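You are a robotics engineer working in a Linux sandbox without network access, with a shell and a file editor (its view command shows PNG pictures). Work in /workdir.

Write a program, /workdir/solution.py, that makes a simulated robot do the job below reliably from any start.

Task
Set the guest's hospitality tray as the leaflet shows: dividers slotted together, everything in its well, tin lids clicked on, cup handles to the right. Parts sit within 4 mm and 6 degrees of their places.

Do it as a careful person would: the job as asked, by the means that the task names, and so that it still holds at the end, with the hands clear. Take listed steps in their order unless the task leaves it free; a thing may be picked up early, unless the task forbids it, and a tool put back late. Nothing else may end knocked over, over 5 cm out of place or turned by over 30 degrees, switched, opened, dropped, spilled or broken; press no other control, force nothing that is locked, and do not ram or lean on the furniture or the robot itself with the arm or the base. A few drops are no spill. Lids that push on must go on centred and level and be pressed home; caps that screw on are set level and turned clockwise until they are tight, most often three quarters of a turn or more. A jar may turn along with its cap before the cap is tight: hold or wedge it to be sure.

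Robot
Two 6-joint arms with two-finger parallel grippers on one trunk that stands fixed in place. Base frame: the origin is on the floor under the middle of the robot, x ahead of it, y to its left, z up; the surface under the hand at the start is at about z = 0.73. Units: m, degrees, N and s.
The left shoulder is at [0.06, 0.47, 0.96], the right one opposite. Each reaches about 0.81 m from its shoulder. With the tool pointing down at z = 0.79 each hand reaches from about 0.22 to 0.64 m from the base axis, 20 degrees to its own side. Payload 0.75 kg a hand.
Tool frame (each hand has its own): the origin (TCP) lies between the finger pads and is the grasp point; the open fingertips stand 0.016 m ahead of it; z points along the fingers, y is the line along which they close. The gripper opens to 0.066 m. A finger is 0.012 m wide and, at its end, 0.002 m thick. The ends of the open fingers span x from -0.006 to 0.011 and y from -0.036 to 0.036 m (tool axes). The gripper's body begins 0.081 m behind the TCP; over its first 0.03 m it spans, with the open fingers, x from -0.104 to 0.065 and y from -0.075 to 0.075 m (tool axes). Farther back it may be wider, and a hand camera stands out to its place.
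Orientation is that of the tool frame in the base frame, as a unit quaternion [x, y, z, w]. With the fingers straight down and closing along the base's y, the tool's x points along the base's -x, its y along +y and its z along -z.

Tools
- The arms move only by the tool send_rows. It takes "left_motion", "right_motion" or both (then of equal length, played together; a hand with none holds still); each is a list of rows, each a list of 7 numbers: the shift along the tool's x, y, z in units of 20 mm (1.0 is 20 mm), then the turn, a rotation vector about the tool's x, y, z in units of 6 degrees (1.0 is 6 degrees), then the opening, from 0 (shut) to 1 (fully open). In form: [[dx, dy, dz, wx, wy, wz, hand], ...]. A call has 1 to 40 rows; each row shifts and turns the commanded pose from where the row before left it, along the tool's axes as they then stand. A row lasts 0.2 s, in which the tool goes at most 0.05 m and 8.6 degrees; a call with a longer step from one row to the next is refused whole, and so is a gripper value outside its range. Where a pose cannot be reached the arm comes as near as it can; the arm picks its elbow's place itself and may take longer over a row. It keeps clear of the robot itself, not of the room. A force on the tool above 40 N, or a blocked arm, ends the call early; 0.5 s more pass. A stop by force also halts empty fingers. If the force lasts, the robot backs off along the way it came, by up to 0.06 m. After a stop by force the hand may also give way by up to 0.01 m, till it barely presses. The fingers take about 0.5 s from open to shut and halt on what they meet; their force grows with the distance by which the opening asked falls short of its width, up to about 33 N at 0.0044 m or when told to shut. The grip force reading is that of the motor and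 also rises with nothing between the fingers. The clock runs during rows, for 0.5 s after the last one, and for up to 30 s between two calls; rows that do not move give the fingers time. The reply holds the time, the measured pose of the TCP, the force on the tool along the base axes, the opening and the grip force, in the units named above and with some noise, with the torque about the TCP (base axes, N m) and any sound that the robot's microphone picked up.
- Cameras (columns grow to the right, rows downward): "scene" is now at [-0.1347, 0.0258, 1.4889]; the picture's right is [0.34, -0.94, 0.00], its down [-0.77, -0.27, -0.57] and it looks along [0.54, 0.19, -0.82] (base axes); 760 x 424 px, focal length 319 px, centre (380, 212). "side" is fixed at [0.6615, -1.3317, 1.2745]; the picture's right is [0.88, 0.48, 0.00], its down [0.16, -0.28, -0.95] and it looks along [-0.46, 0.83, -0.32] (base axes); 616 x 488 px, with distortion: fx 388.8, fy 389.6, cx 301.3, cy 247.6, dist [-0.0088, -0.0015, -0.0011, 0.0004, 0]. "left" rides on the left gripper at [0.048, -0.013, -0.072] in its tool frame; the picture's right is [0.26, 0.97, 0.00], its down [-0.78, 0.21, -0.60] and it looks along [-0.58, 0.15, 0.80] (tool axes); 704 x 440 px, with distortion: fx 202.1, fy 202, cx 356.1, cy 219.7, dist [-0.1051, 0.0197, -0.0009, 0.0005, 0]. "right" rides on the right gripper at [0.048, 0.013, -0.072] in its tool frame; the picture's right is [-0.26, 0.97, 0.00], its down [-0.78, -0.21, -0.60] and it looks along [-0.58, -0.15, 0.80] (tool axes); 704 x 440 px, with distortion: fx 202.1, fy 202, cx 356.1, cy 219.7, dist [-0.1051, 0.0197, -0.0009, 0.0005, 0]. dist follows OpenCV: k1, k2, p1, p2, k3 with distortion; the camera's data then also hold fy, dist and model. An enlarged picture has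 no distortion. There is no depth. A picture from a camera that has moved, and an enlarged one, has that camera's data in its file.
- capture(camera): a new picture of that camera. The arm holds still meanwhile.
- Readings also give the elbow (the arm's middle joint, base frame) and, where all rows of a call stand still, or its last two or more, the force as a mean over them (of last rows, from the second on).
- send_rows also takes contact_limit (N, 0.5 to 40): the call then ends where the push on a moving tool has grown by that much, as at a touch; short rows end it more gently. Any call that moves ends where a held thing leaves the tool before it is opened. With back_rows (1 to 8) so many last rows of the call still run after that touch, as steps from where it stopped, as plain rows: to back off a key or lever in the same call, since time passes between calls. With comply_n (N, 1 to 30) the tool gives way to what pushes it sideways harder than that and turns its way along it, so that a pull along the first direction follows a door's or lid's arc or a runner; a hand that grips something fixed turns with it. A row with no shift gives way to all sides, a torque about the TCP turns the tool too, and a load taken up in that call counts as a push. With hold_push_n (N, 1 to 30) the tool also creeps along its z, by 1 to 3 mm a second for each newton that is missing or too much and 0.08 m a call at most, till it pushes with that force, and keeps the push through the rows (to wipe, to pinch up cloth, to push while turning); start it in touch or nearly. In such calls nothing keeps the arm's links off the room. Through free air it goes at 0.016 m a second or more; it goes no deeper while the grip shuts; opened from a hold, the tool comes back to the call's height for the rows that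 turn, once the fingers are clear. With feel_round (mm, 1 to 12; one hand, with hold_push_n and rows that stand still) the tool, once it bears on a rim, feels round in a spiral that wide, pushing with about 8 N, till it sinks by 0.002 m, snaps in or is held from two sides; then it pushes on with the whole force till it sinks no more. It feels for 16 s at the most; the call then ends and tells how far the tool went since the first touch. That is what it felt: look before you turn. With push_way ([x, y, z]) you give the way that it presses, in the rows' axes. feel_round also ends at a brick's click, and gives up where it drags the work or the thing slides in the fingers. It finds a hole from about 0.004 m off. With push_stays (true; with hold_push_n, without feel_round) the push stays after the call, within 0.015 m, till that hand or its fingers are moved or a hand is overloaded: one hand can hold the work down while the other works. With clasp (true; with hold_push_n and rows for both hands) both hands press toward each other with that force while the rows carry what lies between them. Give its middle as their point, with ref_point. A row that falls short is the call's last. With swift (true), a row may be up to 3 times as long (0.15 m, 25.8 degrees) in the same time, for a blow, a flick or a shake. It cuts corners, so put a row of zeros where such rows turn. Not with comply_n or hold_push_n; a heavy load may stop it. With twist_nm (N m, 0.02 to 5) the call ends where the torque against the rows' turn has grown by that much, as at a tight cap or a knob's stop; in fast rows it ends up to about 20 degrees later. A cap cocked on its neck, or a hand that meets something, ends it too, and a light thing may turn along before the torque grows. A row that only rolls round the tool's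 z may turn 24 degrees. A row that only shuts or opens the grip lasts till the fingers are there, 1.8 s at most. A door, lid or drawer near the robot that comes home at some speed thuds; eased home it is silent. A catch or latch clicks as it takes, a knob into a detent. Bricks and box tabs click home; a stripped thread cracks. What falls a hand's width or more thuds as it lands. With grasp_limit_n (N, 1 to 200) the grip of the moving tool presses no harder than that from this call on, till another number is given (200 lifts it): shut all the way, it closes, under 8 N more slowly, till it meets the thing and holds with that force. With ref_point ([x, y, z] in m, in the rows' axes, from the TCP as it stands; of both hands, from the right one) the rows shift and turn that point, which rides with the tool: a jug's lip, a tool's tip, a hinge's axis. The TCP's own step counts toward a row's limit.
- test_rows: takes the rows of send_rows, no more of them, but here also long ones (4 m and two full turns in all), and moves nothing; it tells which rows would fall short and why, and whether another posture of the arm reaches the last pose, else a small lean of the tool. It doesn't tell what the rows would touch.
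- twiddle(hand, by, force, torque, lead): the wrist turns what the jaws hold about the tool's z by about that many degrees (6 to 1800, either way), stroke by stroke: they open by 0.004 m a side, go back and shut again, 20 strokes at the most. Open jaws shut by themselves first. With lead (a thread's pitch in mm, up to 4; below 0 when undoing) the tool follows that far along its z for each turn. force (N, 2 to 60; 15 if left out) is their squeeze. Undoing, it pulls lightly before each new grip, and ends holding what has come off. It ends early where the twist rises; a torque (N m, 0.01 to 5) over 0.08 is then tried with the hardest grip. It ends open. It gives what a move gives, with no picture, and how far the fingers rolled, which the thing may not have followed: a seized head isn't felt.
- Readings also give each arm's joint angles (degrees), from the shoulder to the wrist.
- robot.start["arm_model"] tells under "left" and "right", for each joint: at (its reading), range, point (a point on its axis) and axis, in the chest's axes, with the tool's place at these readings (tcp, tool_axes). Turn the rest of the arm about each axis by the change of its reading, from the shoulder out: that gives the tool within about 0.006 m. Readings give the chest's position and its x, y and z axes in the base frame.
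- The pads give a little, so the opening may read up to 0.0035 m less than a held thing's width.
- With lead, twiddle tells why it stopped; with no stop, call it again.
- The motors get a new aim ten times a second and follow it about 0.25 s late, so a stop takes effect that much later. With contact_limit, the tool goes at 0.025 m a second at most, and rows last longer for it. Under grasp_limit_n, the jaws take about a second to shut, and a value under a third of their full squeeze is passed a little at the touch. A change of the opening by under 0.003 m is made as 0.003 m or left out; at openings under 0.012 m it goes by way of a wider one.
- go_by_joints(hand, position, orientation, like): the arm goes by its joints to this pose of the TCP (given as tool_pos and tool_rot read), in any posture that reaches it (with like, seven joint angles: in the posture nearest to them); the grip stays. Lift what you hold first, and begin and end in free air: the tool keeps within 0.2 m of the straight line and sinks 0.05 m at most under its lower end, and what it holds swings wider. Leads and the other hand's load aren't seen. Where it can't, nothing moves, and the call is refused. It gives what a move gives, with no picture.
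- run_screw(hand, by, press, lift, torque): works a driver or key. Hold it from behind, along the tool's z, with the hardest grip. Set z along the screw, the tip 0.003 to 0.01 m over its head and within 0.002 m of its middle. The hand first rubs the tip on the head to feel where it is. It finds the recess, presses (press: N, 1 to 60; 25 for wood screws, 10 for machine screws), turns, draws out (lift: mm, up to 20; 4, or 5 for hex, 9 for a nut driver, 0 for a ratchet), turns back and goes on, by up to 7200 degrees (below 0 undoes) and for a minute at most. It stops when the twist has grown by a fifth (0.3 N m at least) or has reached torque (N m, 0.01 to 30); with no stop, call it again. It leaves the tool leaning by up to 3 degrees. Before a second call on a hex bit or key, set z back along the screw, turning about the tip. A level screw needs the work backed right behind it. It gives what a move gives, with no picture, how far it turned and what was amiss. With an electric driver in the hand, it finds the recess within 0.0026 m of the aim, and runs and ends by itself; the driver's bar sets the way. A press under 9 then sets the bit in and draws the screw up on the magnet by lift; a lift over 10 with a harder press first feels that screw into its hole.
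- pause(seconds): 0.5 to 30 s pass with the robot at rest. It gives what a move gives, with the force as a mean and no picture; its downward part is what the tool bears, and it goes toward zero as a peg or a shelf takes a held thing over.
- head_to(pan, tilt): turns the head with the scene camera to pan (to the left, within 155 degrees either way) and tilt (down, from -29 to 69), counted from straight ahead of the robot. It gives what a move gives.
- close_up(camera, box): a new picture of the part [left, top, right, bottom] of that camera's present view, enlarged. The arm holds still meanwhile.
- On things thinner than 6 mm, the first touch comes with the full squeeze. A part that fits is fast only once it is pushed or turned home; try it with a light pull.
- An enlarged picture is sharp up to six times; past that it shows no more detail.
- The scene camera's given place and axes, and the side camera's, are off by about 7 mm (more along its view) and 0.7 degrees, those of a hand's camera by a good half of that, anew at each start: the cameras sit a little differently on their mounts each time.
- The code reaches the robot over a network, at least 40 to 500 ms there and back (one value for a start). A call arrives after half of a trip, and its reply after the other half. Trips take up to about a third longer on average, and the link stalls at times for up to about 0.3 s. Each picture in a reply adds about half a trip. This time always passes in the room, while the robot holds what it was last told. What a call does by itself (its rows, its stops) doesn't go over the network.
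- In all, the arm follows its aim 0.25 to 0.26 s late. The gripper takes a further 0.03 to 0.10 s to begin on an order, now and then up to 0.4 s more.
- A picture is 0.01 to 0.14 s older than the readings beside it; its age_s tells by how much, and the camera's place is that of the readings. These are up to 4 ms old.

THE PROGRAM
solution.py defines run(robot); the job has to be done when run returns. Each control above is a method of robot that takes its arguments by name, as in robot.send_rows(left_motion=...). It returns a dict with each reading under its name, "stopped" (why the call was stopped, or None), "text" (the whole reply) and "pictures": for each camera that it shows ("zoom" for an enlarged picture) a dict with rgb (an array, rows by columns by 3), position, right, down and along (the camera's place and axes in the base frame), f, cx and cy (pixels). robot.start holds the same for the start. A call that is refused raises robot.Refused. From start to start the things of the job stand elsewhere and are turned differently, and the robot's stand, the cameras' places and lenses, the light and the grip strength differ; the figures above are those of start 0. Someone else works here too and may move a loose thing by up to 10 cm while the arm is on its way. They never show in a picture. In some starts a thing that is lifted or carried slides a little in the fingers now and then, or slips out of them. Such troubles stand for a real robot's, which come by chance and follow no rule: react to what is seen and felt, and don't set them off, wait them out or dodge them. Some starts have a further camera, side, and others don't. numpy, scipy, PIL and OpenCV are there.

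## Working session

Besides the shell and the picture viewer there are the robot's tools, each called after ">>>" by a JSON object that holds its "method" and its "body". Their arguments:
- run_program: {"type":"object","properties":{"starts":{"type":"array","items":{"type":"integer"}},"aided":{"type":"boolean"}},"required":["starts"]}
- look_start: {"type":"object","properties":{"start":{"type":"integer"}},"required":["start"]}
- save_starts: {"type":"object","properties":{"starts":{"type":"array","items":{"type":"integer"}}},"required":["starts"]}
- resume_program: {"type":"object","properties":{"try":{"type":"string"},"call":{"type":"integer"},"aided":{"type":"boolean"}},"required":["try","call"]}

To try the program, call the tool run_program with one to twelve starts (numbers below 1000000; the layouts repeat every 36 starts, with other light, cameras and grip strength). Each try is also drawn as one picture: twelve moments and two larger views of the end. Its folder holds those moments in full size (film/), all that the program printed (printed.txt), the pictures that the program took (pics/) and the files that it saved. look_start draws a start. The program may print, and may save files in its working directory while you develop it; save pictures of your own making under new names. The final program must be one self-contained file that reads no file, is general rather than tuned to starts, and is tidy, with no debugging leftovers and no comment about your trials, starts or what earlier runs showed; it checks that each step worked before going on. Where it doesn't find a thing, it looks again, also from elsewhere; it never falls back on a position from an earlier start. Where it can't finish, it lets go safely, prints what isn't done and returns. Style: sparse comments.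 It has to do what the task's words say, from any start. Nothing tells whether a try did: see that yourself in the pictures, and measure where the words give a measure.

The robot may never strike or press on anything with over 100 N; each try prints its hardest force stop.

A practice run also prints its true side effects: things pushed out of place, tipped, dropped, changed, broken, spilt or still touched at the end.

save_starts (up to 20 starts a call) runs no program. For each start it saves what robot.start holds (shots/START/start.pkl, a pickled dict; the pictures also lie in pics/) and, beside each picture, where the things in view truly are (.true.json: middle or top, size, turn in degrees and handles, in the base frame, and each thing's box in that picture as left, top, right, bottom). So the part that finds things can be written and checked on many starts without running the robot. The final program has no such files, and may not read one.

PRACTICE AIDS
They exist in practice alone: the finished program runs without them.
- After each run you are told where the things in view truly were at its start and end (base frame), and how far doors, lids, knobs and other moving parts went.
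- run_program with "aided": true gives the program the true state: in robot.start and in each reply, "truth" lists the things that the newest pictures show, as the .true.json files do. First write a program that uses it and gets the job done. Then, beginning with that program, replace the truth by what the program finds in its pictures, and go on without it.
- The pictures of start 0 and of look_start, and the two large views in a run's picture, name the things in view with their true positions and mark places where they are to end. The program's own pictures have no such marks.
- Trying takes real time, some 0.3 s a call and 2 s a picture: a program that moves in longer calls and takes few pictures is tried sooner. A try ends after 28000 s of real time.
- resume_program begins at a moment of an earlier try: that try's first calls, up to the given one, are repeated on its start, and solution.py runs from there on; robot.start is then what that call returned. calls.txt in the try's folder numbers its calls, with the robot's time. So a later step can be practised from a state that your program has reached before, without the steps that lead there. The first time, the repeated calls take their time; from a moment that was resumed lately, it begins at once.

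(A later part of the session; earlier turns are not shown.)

```bash
cd /workdir; wc -l src/*; cat src/10_geom.py src/20_view.py
```

```text
   97 src/10_geom.py
  230 src/20_view.py
  230 src/30_shapes.py
   58 src/35_kinds.py
  336 src/40_arm.py
  231 src/50_find.py
  156 src/60_plan.py
  143 src/70_world.py
  207 src/80_job.py
 1688 total
import copy

import cv2
import numpy as np
from scipy.linalg import block_diag
from scipy.spatial.transform import Rotation

MM = 0.001
DEG = np.pi / 180
UP = np.array([0.0, 0.0, 1.0])
TABLE = 0.73
MIDDLE = np.array([0.45, 0.0, TABLE])
SPAN = 0.066


def pose(p=(0, 0, 0), R=None):
    T = np.eye(4)
    T[:3, 3] = p
    if R is not None:
        T[:3, :3] = R
    return T


def rot(v):
    return cv2.Rodrigues(np.asarray(v, float))[0]


def rotvec(R):
    return Rotation.from_matrix(R).as_rotvec()


def flat(x, y, z, yaw=0.0):
    return pose((x, y, z), rot((0, 0, yaw)))


def inv(T):
    return pose(-T[:3, :3].T @ T[:3, 3], T[:3, :3].T)


def apply(T, P):
    return np.asarray(P, float) @ T[:3, :3].T + T[:3, 3]


def nudge(T, d):
    """T shifted by d[:3] and turned about its own origin by d[3:], both in the outer frame's axes."""
    return pose(T[:3, 3] + d[:3], rot(d[3:]) @ T[:3, :3])


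def gap(A, B):
    """The nudge that takes B to A."""
    return np.r_[A[:3, 3] - B[:3, 3], rotvec(A[:3, :3] @ B[:3, :3].T)]


def raised(T, dz):
    return pose(T[:3, 3] + UP * dz, T[:3, :3])


def yaw_of(T):
    return np.arctan2(T[1, 0], T[0, 0])


def tilt_of(T):
    return np.arccos(np.clip(abs(T[2, 2]), 0, 1))


def wrap(a, period=2 * np.pi):
    return (a + period / 2) % period - period / 2


def unit(v):
    v = np.asarray(v, float)
    return v / np.maximum(np.linalg.norm(v, axis=-1, keepdims=True), 1e-12)


def norm(v):
    return float(np.linalg.norm(v))


def skew(v):
    return np.array([[0, -v[2], v[1]], [v[2], 0, -v[0]], [-v[1], v[0], 0.0]])


def square(M):
    u, _, v = np.linalg.svd(M)
    return u @ v


def spread(shift, turn):
    """Covariance of a nudge from its deviations in mm and degrees (one number or three each)."""
    return np.diag(np.r_[np.ones(3) * shift * MM, np.ones(3) * turn * DEG] ** 2 + 1e-14)


def carry(lever):
    """Takes a nudge about one point to the same motion about a point that lies `lever` from it."""
    A = np.eye(6)
    A[:3, 3:] = -skew(lever)
    return A


class View:
    """A picture with its camera model and its edge images."""

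    def __init__(self, pic):
        self.rgb = np.ascontiguousarray(pic["rgb"])
        self.h, self.w = self.rgb.shape[:2]
        self.f = np.array([pic["f"], pic.get("fy", pic["f"])], float)
        self.c = np.array([pic["cx"], pic["cy"]], float) - 0.5
        self.dist = np.array(pic["dist"], float) if pic.get("dist") is not None else None
        self.told = pose(pic["position"], square(np.array([pic["right"], pic["down"], pic["along"]], float).T))
        self.T = self.told
        self.blind = np.zeros((self.h, self.w), np.uint8)
        self.grad = None
        self.maps = {}

    def pixels(self, P):
        """Points in the camera's frame to pixels."""
        z = np.maximum(P[..., 2:], 1e-3)
        xy = P[..., :2] / z
        if self.dist is not None:
            k1, k2, p1, p2, k3 = self.dist
            xy = xy * np.minimum(1, 3.2 / np.maximum(np.linalg.norm(xy, axis=-1, keepdims=True), 1e-9))
            x, y = xy[..., 0], xy[..., 1]
            r = x * x + y * y
            g = 1 + r * (k1 + r * (k2 + r * k3))
            xy = np.stack([x * g + 2 * p1 * x * y + p2 * (r + 2 * x * x), y * g + p1 * (r + 2 * y * y) + 2 * p2 * x * y], -1)
        return xy * self.f + self.c

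    def project(self, P):
        return self.pixels(apply(inv(self.T), P))

    def rays(self, uv):
        """Pixels to directions in the camera's frame."""
        want = (np.asarray(uv, float) - self.c) / self.f
        d = np.concatenate([want, np.ones(want.shape[:-1] + (1,))], -1)
        if self.dist is not None:
            for _ in range(25):
                d[..., :2] += 0.9 * (want - (self.pixels(d) - self.c) / self.f)
        return d

    def on_plane(self, uv, z):
        d = self.rays(uv) @ self.T[:3, :3].T
        return self.T[:3, 3] + d * ((z - self.T[2, 3]) / np.minimum(d[..., 2:], -1e-6))

    def inside(self, uv, margin=2):
        return (uv[..., 0] >= margin) & (uv[..., 0] < self.w - 1 - margin) & (uv[..., 1] >= margin) & (uv[..., 1] < self.h - 1 - margin)

    def clear(self, uv, mask=None, margin=3):
        """Which pixels are in the picture and not hidden."""
        ok = self.inside(uv, margin)
        u, v = np.where(ok[..., None], np.rint(uv), 0).astype(int).reshape(-1, 2).T
        return ok & ((self.blind if mask is None else mask)[v, u] == 0).reshape(ok.shape)

    def box(self, uv, most=4.0):
        """The part of the picture to enlarge in order to see these pixels."""
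        lo, hi = (np.clip(v, 0, (self.w, self.h)) for v in (uv.min(0) - 8, uv.max(0) + 8))
        size = np.array([self.w, self.h])
        half = size / 2 * np.clip(((hi - lo) / size).max(), 1 / most, 1)
        middle = np.clip((lo + hi) / 2, half, size - half)
        return [int(v) for v in (*(middle - half), *(middle + half))]

    def part(self, P, margin):
        """The part of the picture around points given in the camera's frame."""
        uv = self.pixels(P)
        lo = np.clip(uv.min(0) - margin, 0, (self.w - 24, self.h - 24)).astype(int)
        hi = np.clip(uv.max(0) + margin, lo + 24, (self.w, self.h)).astype(int)
        part = copy.copy(self)
        part.rgb, part.blind = (np.ascontiguousarray(a[lo[1]:hi[1], lo[0]:hi[0]]) for a in (self.rgb, self.blind))
        part.c, (part.w, part.h), part.grad, part.maps = self.c - lo, hi - lo, None, {}
        return part

    def cover(self, mask, P, grow=0):
        """Paints the hull of points (camera frame) into a mask."""
        P = P[P[:, 2] > 0.004]
        if len(P) < 3:
            return
        hull = cv2.convexHull(np.clip(self.pixels(P), -4000, 4000).astype(np.int32))
        cv2.fillConvexPoly(mask, hull, 1)
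        if grow > 0:
            cv2.polylines(mask, [hull], True, 1, 2 * int(grow) + 1)

    def gradients(self):
        if self.grad is None:
            x = np.sqrt(self.rgb.astype(np.float32) + 6) * 16
            mix = np.array([[0.33, 0.4, 0.27], [0.9, -0.9, 0], [0.4, 0.4, -0.8]], np.float32)
            x = cv2.GaussianBlur(cv2.transform(x, mix), (0, 0), 0.8)
            self.grad = [cv2.Scharr(x, cv2.CV_32F, 1, 0, scale=1 / 32), cv2.Scharr(x, cv2.CV_32F, 0, 1, scale=1 / 32)]
            self.noise = max(0.35, float(np.median(np.linalg.norm(self.grad[0][::3, ::3], axis=-1))))
        return self.grad

    def edge_maps(self, blur):
        """How much of an edge there is near each pixel, for eight directions."""
        if 0 not in self.maps:
            gx, gy = self.gradients()
            xx, xy, yy = (cv2.GaussianBlur((a * b).sum(-1), (0, 0), 0.8) for a, b in ((gx, gx), (gx, gy), (gy, gy)))
            maps = []
            for a in np.arange(8) * np.pi / 8:
                c, s = np.float32(np.cos(a)), np.float32(np.sin(a))
                along = np.sqrt(np.maximum(c * c * xx + 2 * c * s * xy + s * s * yy, 0))
                across = np.sqrt(np.maximum(s * s * xx - 2 * c * s * xy + c * c * yy, 0))
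                e = np.maximum(along - 1.7 * across - 0.5 * self.noise, 0)
                maps.append(e / (e + 2.0 * self.noise + 1.0))
            self.maps[0] = maps
        if blur not in self.maps:
            k = np.ones((2 * int(blur * 0.6) + 1,) * 2, np.uint8)
            self.maps[blur] = np.array([cv2.GaussianBlur(cv2.dilate(m, k), (0, 0), blur * 0.7) for m in self.maps[0]])
        return self.maps[blur]

    def edges(self, uv, n, reach):
        """Offset along n from each pixel to the edge that best matches it, and that edge's weight."""
        gx, gy = self.gradients()
        s = np.arange(-reach - 0.5, reach + 0.6, 0.5)
        t = np.stack([-n[:, 1], n[:, 0]], -1)
        nx, ny = n[:, 0, None, None], n[:, 1, None, None]
        ax = ay = 0
        for k in (-1.3, 0, 1.3):
            at = (uv[:, None] + k * t[:, None] + s[None, :, None] * n[:, None]).astype(np.float32)
            ax = ax + cv2.remap(gx, at, None, cv2.INTER_CUBIC, borderMode=cv2.BORDER_REPLICATE) / 3
            ay = ay + cv2.remap(gy, at, None, cv2.INTER_CUBIC, borderMode=cv2.BORDER_REPLICATE) / 3
        e = np.linalg.norm(ax * nx + ay * ny, axis=-1)
        across = np.linalg.norm(ay * nx - ax * ny, axis=-1)[:, 1:-1]
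        lo, mid, hi = e[:, :-2], e[:, 1:-1], e[:, 2:]
        peak = (mid >= lo) & (mid > hi) & (mid > 1.5 * self.noise) & (across < 0.55 * mid + 0.3 * self.noise)
        strength = mid / (mid + 3 * self.noise + 2)
        score = peak * strength ** 2 * np.exp(-(s[1:-1] / (0.8 * reach)) ** 2)
        i, j = np.arange(len(uv)), score.argmax(1)
        curve = np.minimum(lo[i, j] - 2 * mid[i, j] + hi[i, j], -1e-6)
        offset = s[j + 1] + np.clip(0.25 * (lo[i, j] - hi[i, j]) / curve, -0.3, 0.3)
        return offset, (score[i, j] > 0) * strength[i, j]


class Fit:
    """Where a shape is, in a frame of the caller's choice, with its covariance and how well it matched."""

    def __init__(self, T, cov, info, match, count, rms):
        self.T, self.cov, self.info, self.match, self.count, self.rms = T, cov, info, match, count, rms

    def good(self, match=0.55, count=25):
        return self.match >= match and self.count >= count


def sample(shape, T, view, C, mask, step):
    """The visible edge points of a shape at T for a camera at C: pixels, normals, and their change with a nudge."""
    to_cam = inv(C) @ T
    P, t = shape.outline(inv(to_cam)[:3, 3], step)
    Pc = apply(to_cam, P)
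    uv = view.pixels(Pc)
    ok = view.clear(uv, mask) & (Pc[:, 2] > 0.01)
    P, t, Pc, uv = P[ok], t[ok] @ to_cam[:3, :3].T, Pc[ok], uv[ok]
    D = np.stack([view.pixels(Pc + 1e-5 * C[k, :3]) - uv for k in range(3)], -1) / 1e-5
    d = unit(view.pixels(Pc + 1e-5 * t) - uv)
    J = np.concatenate([D, np.cross((P @ T[:3, :3].T)[:, None], D)], -1)
    return uv, np.stack([-d[:, 1], d[:, 0]], -1), J


def step_for(shape, T, view, C, pixels):
    return max(0.4 * MM, pixels * max(norm(T[:3, 3] - C[:3, 3]), 0.07) / view.f[0], shape.size / 150)


def search(shape, T, cov, view, C, mask, keep=3):
    """Coarse search for the poses within cov that lie on most edges."""
    rng = np.random.default_rng(1)
    uv, n, J = sample(shape, T, view, C, mask, step_for(shape, T, view, C, 4))
    if len(uv) < 10:
        return [T]
    pick = rng.permutation(len(uv))[:220]
    uv, n, J = uv[pick], n[pick], J[pick]
    way = np.rint(np.arctan2(n[:, 1], n[:, 0]) / (np.pi / 8)).astype(int) % 8
    L = np.linalg.cholesky(cov)
    B = (J @ L).reshape(-1, 6)
    size, axes = np.linalg.eigh(B.T @ B / len(uv))
    size = np.sqrt(np.maximum(size, 1e-9))
    L, B = L @ axes, (B @ axes).astype(np.float32)

    def score(x, blur):
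        p = uv.astype(np.float32) + (x.astype(np.float32) @ B.T).reshape(len(x), -1, 2) + 0.5
        u, v = np.clip(p[..., 0], 0, view.w - 1).astype(np.int32), np.clip(p[..., 1], 0, view.h - 1).astype(np.int32)
        return view.edge_maps(blur)[way, v, u].mean(1) - 0.006 * (x * x).sum(1)

    x = rng.normal(size=(3000, 6)) * np.where(size > 0.4 * size.max(), 1.4, 0.7)
    seeds = None
    for blur in [b for b in (8, 4, 2) if b < size.max() * 0.7] + [1]:
        for _ in range(2):
            order = np.argsort(-score(x, blur))
            seeds = x[order[:1]]
            for i in order[1:400]:
                if len(seeds) < 12 and np.linalg.norm((seeds - x[i]) * size, axis=1).min() > 1.5 * blur:
                    seeds = np.vstack([seeds, x[i]])
            x = np.repeat(seeds, 1500 // len(seeds), 0)
            x = np.vstack([seeds, x + rng.normal(size=x.shape) * np.minimum(0.6 * blur / size, 0.6) * rng.random((len(x), 1))])
    far = [s for i, s in enumerate(seeds) if all(norm((s - o) * size) > 3 for o in seeds[:i])]
    return [nudge(T, L @ s) for s in far[:keep]]


def refine(shape, T, prior, cov, sights, reaches=(5, 3, 2, 2)):
    """Pulls a shape's edges onto those of one or more pictures; sights are (view, camera pose, mask)."""
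    P = np.linalg.inv(cov)
    for reach in reaches:
        A, r, w = [], [], []
        for view, C, mask in sights:
            uv, n, J = sample(shape, T, view, C, mask, step_for(shape, T, view, C, 3))
            if len(uv):
                offset, weight = view.edges(uv, n, reach)
                A.append(np.einsum("ni,nij->nj", n, J))
                r.append(offset)
                w.append(weight)
        if not A:
            return Fit(prior, cov, np.zeros((6, 6)), 0.0, 0, 9.0)
        A, r, w = np.vstack(A), np.concatenate(r), np.concatenate(w)
        # Neighbouring edge points share their errors, so many of them count for less than their number.
        worth = 1 / (0.25 * (2 + len(r) / 40))
        d, off = np.zeros(6), gap(T, prior)
        for scale in (0.6, 0.4, 0.3, 0.25, 0.25):
            k = w / (1 + ((r - A @ d) / (scale * reach)) ** 2) ** 2 * worth
            info = A.T @ (A * k[:, None])
            d = np.linalg.solve(info + P, A.T @ (k * r) - P @ off)
        T = nudge(T, d)
    left = np.abs(r - A @ d)
    hit = (w > 0) & (left < 1.0)
    rms = float(np.sqrt(np.mean(left[hit] ** 2))) if hit.any() else 9.0
    return Fit(T, np.linalg.inv(info + P), info, float(hit.mean()), int(hit.sum()), rms)


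def locate(shape, prior, cov, sights, keep=3):
    """Search in the first picture, then refine in all."""
    P = np.linalg.inv(cov)
    fits = [refine(shape, T, prior, cov, sights) for T in search(shape, prior, cov, *sights[0], keep=keep)]
    return max(fits, key=lambda f: f.match - 0.003 * gap(f.T, prior) @ P @ gap(f.T, prior))
```

```bash
cd /workdir; cat src/30_shapes.py src/35_kinds.py
```

```text
# Shapes give the edges that an eye would see. Their measures are in mm, each in its own frame with z up from its foot.
FLOOR, FOAM, RIM, POSTS = 7.55, 14.0, 24.5, 26.0
INNER, OUTER = (172.5, 102.5), (180.0, 110.0)
BLOCK = ((87.1, -99.8, FOAM), (170.2, -3.65, 24.0))
CROSSING, GROOVE = (82.05, 14.3), 2.57
WELLS = {
    "mild capsule": [(107.1, -77.7, 13.54), (149.1, -77.7, 13.54)],
    "strong capsule": [(107.1, -23.7, 13.54), (149.1, -23.7, 13.54)],
    "milk": [(-46.0, -7.75, 13.65), (-46.0, -82.75, 13.65)],
    "green tin": [(-13.0, 59.25, 24.8)],
    "red tin": [(48.0, 59.25, 24.8)],
    "sugar bowl": [(128.0, 59.25, 25.0)],
    "saucer": [(-116.0, -44.75, 29.0), (24.0, -44.75, 29.0)],
    "bottle": [(-140.0, 59.25, 27.78), (-76.0, 59.25, 27.78)],
}


def ring(r, z, step, x=0.0, y=0.0):
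    """Points of a level circle, their tangents and their outward directions."""
    a = np.linspace(0, 2 * np.pi, max(12, int(2 * np.pi * r / step)), endpoint=False)
    out = np.stack([np.cos(a), np.sin(a), 0 * a], -1)
    return out * r + (x, y, z), np.cross(UP, out), out


def line(a, b, step):
    a, b = np.array(a, float), np.array(b, float)
    n = max(1, int(norm(b - a) / step))
    return a + (b - a) * ((np.arange(n) + 0.5) / n)[:, None], np.tile(unit(b - a), (n, 1))


def joined(parts):
    return np.vstack([p[0] for p in parts]), np.vstack([p[1] for p in parts])


def towards(P, eye, z):
    """Where the sight lines from P to the eye pass height z."""
    return P + (eye - P) * (z - P[:, 2:]) / np.maximum(eye[2] - P[:, 2:], 1e-3)


def behind_box(P, eye, lo, hi):
    d = eye - P
    d = np.where(np.abs(d) < 1e-9, 1e-9, d)
    a, b = (np.array(lo) - P) / d, (np.array(hi) - P) / d
    enter, leave = np.minimum(a, b).max(1), np.maximum(a, b).min(1)
    return (enter < leave) & (leave > 0) & (enter < 1)


def corners(lo, hi):
    return np.array([(x, y, z) for x in (lo[0], hi[0]) for y in (lo[1], hi[1]) for z in (lo[2], hi[2])], float)


class Shape:
    def outline(self, eye, step):
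        P, t = self.edges(eye / MM, step / MM)
        return P * MM, t


class TrayShape(Shape):
    """x runs to the guest's right and y away from the guest."""

    size, height = 360 * MM, POSTS * MM
    skin = np.array([(x, y, z) for x in np.linspace(-180, 180, 19) for y in np.linspace(-110, 110, 12) for z in (0, POSTS)]) * MM
    hulls = []

    def edges(self, eye, step):
        (ix, iy), (gx, gy), ((x0, y0, _), (x1, y1, top)) = INNER, CROSSING, BLOCK
        parts, rim = [], []
        for kind, wells in WELLS.items():
            mouth, bottom = (top, FOAM) if "capsule" in kind else (FOAM, FLOOR)
            for x, y, r in wells:
                P, t, _ = ring(r, bottom, step, x, y)
                ok = np.linalg.norm(towards(P, eye, mouth)[:, :2] - (x, y), axis=1) < r - 0.3
                (parts if mouth == FOAM else rim).extend([ring(r, mouth, step, x, y), (P[ok], t[ok])])
        for s in (-1, 1):
            parts += [line((a, gy + s * GROOVE, FOAM), (b, gy + s * GROOVE, FOAM), step) for a, b in ((8 - ix, gx - 4), (gx + 4, ix - 8))]
            parts += [line((gx + s * GROOVE, a, FOAM), (gx + s * GROOVE, b, FOAM), step) for a, b in ((-iy, gy - 4), (gy + 4, iy))]
            parts += [line((-ix, s * iy, FOAM), (gx, s * iy, FOAM), step), line((s * ix, gy + 12, FOAM), (s * ix, iy, FOAM), step)]
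        parts.append(line((-ix, -iy, FOAM), (-ix, gy - 12, FOAM), step))
        P, t = joined(parts)
        ok = ~behind_box(P, eye, (x0 - 1, y0 - 1, FOAM), (x1 + 1, y1 + 1, top))
        block = [(x0, y0, top), (x1, y0, top), (x1, y1, top), (x0, y1, top)]
        P, t = joined([(P[ok], t[ok])] + rim + [line(block[i - 1], block[i], step) for i in range(4)])
        ok = (np.abs(towards(P, eye, RIM)[:, :2]) < np.array(INNER) - 0.5).all(1)
        parts = [(P[ok], t[ok])]
        ox, oy, oz = OUTER[0] - 0.4, OUTER[1] - 0.5, RIM + 0.45
        for s in (-1, 1):
            parts += [line((-ix, s * iy, RIM), (ix, s * iy, RIM), step), line((s * ix, -iy, RIM), (s * ix, iy, RIM), step)]
            if s * eye[1] < oy:
                parts.append(line((-ox, s * oy, oz), (ox, s * oy, oz), step))
            if s * eye[0] < ox:
                parts.append(line((s * ox, -oy, oz), (s * ox, oy, oz), step))
        return joined(parts)


class Turned(Shape):
    """A round thing: its outer profile, the circles and flanks that show as edges, and circles seen through a mouth."""

    def __init__(self, profile, circles, flanks=(), sunk=()):
        self.profile = np.array(profile, float)
        self.circles = [(*c, 0, 0)[:4] for c in circles]
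        self.flanks, self.sunk = flanks, sunk
        self.radius, self.height = self.profile.max(0) * MM
        self.size = max(2 * self.radius, self.height)
        self.levels = np.unique(np.r_[np.linspace(0, self.profile[-1, 1], 14), self.profile[:, 1]])
        self.skin = np.vstack([ring(r, z, min(r * 0.4, 10))[0] for r, z in self.profile]) * MM
        self.hulls = [self.skin]
        wide = self.levels[self.width(self.levels) > 0.62 * self.radius / MM].max()
        self.tiers = [(0, self.radius, wide * MM), (0, self.width(self.levels[self.levels > wide]).max(initial=0) * MM, self.height)]

    def width(self, z):
        return np.interp(z, self.profile[:, 1], self.profile[:, 0])

    def hides(self, P, eye):
        rise = eye[2] - P[:, 2:]
        s = (self.levels - P[:, 2:]) / np.where(np.abs(rise) < 1e-3, 1e-3, rise)
        Q = P[:, None, :2] + s[..., None] * (eye[:2] - P[:, None, :2])
        return ((s > 1e-6) & (s < 1) & (np.linalg.norm(Q, axis=-1) < self.width(self.levels) - 0.25)).any(1)

    def edges(self, eye, step):
        parts = []
        for r, z, round_r, round_z in self.circles:
            P, t, out = ring(r, z, step)
            ok = ~self.hides(P, eye)
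            a = np.arctan2(np.abs(((eye - P) * out).sum(1)), abs(eye[2] - z))[:, None]
            parts.append(((P + out * round_r * (np.cos(a) - 1) + UP * round_z * (np.sin(a) - 1))[ok], t[ok]))
        far, way = np.hypot(*eye[:2]), np.arctan2(eye[1], eye[0])
        for z0, z1 in self.flanks:
            n = max(2, int((z1 - z0) / step / 1.3))
            z = z0 + (z1 - z0) * (np.arange(n) + 0.5) / n
            r, slope = self.width(z), (self.width(z + 0.3) - self.width(z - 0.3)) / 0.6
            c = (r + slope * (eye[2] - z)) / max(far, 1e-3)
            z, r, slope, c = (v[np.abs(c) < 0.95] for v in (z, r, slope, c))
            for side in (-1, 1):
                a = way + side * np.arccos(c)
                P = np.stack([r * np.cos(a), r * np.sin(a), z], -1)
                ok = ~self.hides(P, eye)
                parts.append((P[ok], unit(np.cross(np.stack([np.cos(a), np.sin(a), -slope], -1), eye - P))[ok]))
        for r, z, mouth, top in self.sunk:
            P, t, _ = ring(r, z, step)
            ok = (np.linalg.norm(towards(P, eye, top)[:, :2], axis=1) < mouth - 0.3) & (eye[2] > top)
            parts.append((P[ok], t[ok]))
        return joined(parts)


class Cup(Turned):
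    """A round thing with a handle, a bent rod on the side of x."""

    HANDLE = np.array([(29, 0, 46), (42, 0, 47), (46.5, 0, 42), (45.5, 0, 28), (41, 0, 22), (27, 0, 18)], float)
    ROD = 3.2

    def __init__(self, *arguments):
        super().__init__(*arguments)
        rod = np.vstack([self.HANDLE + self.ROD * d for d in np.vstack([np.eye(3), -np.eye(3)])]) * MM
        self.hulls, self.skin = [self.skin, rod], np.vstack([self.skin, rod])
        self.tiers += [(x * MM, 6 * MM, 51 * MM) for x in (33, 39, 45)]

    def handle(self, eye, step):
        P, t = joined([line(a, b, step / 1.5) for a, b in zip(self.HANDLE, self.HANDLE[1:])])
        side = unit(np.cross(t, eye - P)) * self.ROD
        E, t = np.vstack([P + side, P - side]), np.vstack([t, t])
        sight = unit(eye - E)
        apart = np.linalg.norm(np.cross(P[None] - E[:, None], sight[:, None]), axis=-1).min(1)
        ok = ~self.hides(E, eye) & (apart > 0.85 * self.ROD)
        return E[ok], t[ok]

    def edges(self, eye, step):
        return joined([super().edges(eye, step), self.handle(eye, step)])


class Divider(Shape):
    """A board along x with a slot from its upper or lower edge; it may stand in a holder (length, width, height)."""

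    def __init__(self, length, slot, slot_up, holder=None):
        self.size, self.radius, self.height = length * MM, length / 2 * MM, 34 * MM
        self.slot, self.slot_up = slot, slot_up
        half, a, b = length / 2, slot - 2.9, slot + 2.9
        notch = [(b, 34), (b, 17), (a, 17), (a, 34)] if slot_up else [(b, 0), (b, 17), (a, 17), (a, 0)]
        face = [(half, 0), (half, 34), *notch, (-half, 34), (-half, 0)] if slot_up else [(half, 34), (half, 0), *notch, (-half, 0), (-half, 34)]
        self.lines = [((p[0], y, p[1]), (q[0], y, q[1])) for y in (-2, 2) for p, q in zip(face, face[1:] + face[:1])]
        self.lines += [((x, -2, z), (x, 2, z)) for x, z in face]
        bridge = (0, 17) if slot_up else (17, 34)
        self.boxes = [((-half, -2, 0), (a, 2, 34)), ((b, -2, 0), (half, 2, 34)), ((-half, -2, bridge[0]), (half, 2, bridge[1]))]
        self.hulls = [corners((-half, -2, 0), (half, 2, 34)) * MM]
        self.skin = np.array([(x, y, z) for x in np.linspace(-half, half, 24) for y in (-2, 2) for z in (0, 34)]) * MM
        if holder:
            x, y, z = holder[0] / 2, holder[1] / 2, holder[2]
            self.boxes.append(((-x, -y, -4), (x, y, z)))
            self.lines += [((-x, s * y, z), (x, s * y, z)) for s in (-1, 1)]

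    def notch(self):
        """The same board with only its slot's edges."""
        part = copy.copy(self)
        part.lines, part.size = [(a, b) for a, b in self.lines if max(abs(a[0] - self.slot), abs(b[0] - self.slot)) < 4], 20 * MM
        return part

    def edges(self, eye, step):
        # Edges across the length are few, so they are sampled more closely.
        P, t = joined([line(a, b, step if a[0] != b[0] else step / 3) for a, b in self.lines])
        ok = ~np.any([behind_box(P, eye, np.add(lo, 0.02), np.subtract(hi, 0.02)) for lo, hi in self.boxes], 0)
        return P[ok], t[ok]


class Sheet(Shape):
    """The leaflet: it rises along z from the middle of its lower edge, and x points behind it."""

    size, height, half, lean = 420 * MM, 297 * MM, 210 * MM, 27 * DEG
    skin = corners((0, -half, 0), (0, half, height))

    def edges(self, eye, step):
        y, z = self.half / MM, self.height / MM
        return joined([line((0, -y, 0), (0, y, 0), step), line((0, -y, 0), (0, -y, z), step), line((0, y, 0), (0, y, z), step)])


class Fingers(Shape):
    """The fingers in the tool's frame."""

    size = 30 * MM
    BULK = [(7.8, 0, 16.7), (-1.7, 0, 16.3), (-13, 3, -15), (7.8, 2.4, 16.7), (12.9, 12.8, -8), (-24, 5, -55), (9, 30, -27),
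            (19, 32, -40), (21, 33, -49), (15, 34, -56), (-17, 6, -60)]

    def __init__(self, opening):
        self.half = opening / 2 / MM
        self.hulls = [(np.array(self.BULK) + (0, self.half, 0)) * (1, s, 1) * MM for s in (-1, 1)]

    def edges(self, eye, step):
        a, b, c, d, e = np.array([(7.79, 0.26, 16.73), (-1.71, 0.08, 16.32), (-12.99, 3.21, -15), (12.88, 12.79, -8), (7.79, 2.39, 16.73)]) + (0, self.half, 0)
        return joined([line((p + (q - p) * 0.1) * (1, s, 1), (p + (q - p) * 0.92) * (1, s, 1), norm(q - p) / n)
                       for s in (-1, 1) for p, q, n in ((a, b, 12), (b, c, 24), (e, d, 24))])


class Kind:
    """A sort of part: its shape, a ring (radius, height) that shows its colour, and its grip (height, width, force)."""

    def __init__(self, name, shape, ring=None, colour=None, grip=None, loose=1.0):
        self.name, self.shape, self.ring, self.colour, self.loose = name, shape, ring, colour, loose * MM
        self.round = type(shape) is Turned
        if grip:
            self.grip_height, self.grip_width, self.grip_force = grip[0] * MM, grip[1] * MM, grip[2]


def portion(foot, waist, flange, top, height):
    rings = [(r, height) for r in (top, 11.25, 9.87, 4.46)]
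    return Turned([(foot, 0), (waist, flange - 0.01), (15.95, flange), (15.95, height)], [(foot, 0), (15.95, flange), *rings], [(1, flange - 2)])


CAPSULE, MILK = portion(11, 13.06, 26.5, 15.9, 28.2), portion(12.3, 13.73, 23.8, 15.35, 25.8)
TIN = Turned([(23.9, 0), (23.9, 49.7), (22.35, 49.71), (22.35, 59.6)], [(23.9, 0, 0.5, -0.5), (22.35, 49.72), (22.35, 59.6, 2, 2)], [(1, 48), (52, 57)])
LID = Turned([(24.1, 0), (24.1, 14.5)], [(24.1, 0), (24.1, 14.5, 0.75, 0.75)], [(1, 13)])
BOWL = Turned([(23.9, 0), (24.3, 7), (26.2, 15), (27.1, 27), (28, 45.5)], [(23.9, 0), (24.9, 45.5), (28, 45.5)], [(1, 44)])
BOWL_LID = Turned([(23, 0), (23, 6.29), (28.07, 6.3), (28.07, 9), (6.5, 13), (7.4, 28)], [(7.4, 28, 2, 2), (28.07, 6.3), (28.07, 9, 0.7, 0.7)], [(15, 25)])
SAUCER = Turned([(28, 0), (28, 7), (53.4, 17.5), (53.4, 19.2)], [(53.4, 19.2, 0.5, 0.5)], [], [(22.4, 11.2, 53.4, 19.2), (20.9, 7.2, 22.4, 11.2)])
CUP_LINES = [(19.5, 0), (20.55, 5), (24.76, 11), (26.83, 20), (29, 35), (29.5, 55.9)], [(19.5, 0), (26.3, 55.9), (29.5, 55.9)], [(6, 54)]
CUP = Cup(*CUP_LINES)
BODIES = {CUP: Turned(*CUP_LINES)}
BOTTLE = Turned([(27.1, 0), (27.1, 95), (21, 115), (13, 128), (13, 138.99), (15.4, 139), (15.4, 152)],
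                [(27.1, 0, 2, -2), (27.1, 34), (27.1, 43), (27.1, 76), (15.4, 139), (15.4, 152, 1, 1)], [(5, 128), (140, 151)])
WHITE, BLUE, WOOD = (0.0, 0.02), (-0.42, -0.58), (0.25, 0.47)
KINDS = {kind.name: kind for kind in [
    Kind("tray", TrayShape()),
    Kind("long divider", Divider(342, CROSSING[0], True), grip=(27, 4, 40), loose=0.55),
    Kind("short divider", Divider(202, CROSSING[1], False), grip=(27, 4, 40), loose=0.55),
    Kind("mild capsule", CAPSULE, (13.6, 28.2), (0.45, 0.62), (25, 32, 14), 2.0),
    Kind("strong capsule", CAPSULE, (13.6, 28.2), (0.35, -0.5), (25, 32, 14), 2.0),
    Kind("milk", MILK, (13.3, 25.8), BLUE, (23, 32, 14), 1.3),
    Kind("green tin", TIN, (23.9, 44), (-0.45, -0.05), (42, 48, 25), 0.9),
    Kind("red tin", TIN, (23.9, 44), (0.6, 0.35), (42, 48, 25), 0.9),
    Kind("sugar bowl", BOWL, (26.4, 45.5), WHITE, (38, 56, 25), 1.1),
    Kind("green lid", LID, (15, 14.5), (-0.55, -0.05), (11.5, 48, 20), 0.8),
    Kind("red lid", LID, (15, 14.5), (0.72, 0.35), (11.5, 48, 20), 0.8),
    Kind("sugar lid", BOWL_LID, (22, 10.2), WHITE, (23, 15, 25), 1.8),
    Kind("saucer", SAUCER, (42, 19.2), WHITE, (0, 33, 30), 1.0),
    Kind("cup", CUP, (28, 55.9), WHITE, (46, 59, 25), 2.0),
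    Kind("bottle", BOTTLE, (9, 152), BLUE, (147, 31, 40), 0.7)]}
HOLDERS = {"long divider": (220, 35, 10), "short divider": (130, 35, 10)}


class Thing:
    """A part as far as it is known; `seat` is its place on the tray once it is there."""

    def __init__(self, kind, T, cov, shape=None):
        self.kind, self.T, self.cov, self.shape = kind, T, cov, shape or kind.shape
        self.seat = None

    @property
    def middle(self):
        return apply(self.T, (0, 0, self.shape.height / 2))
```

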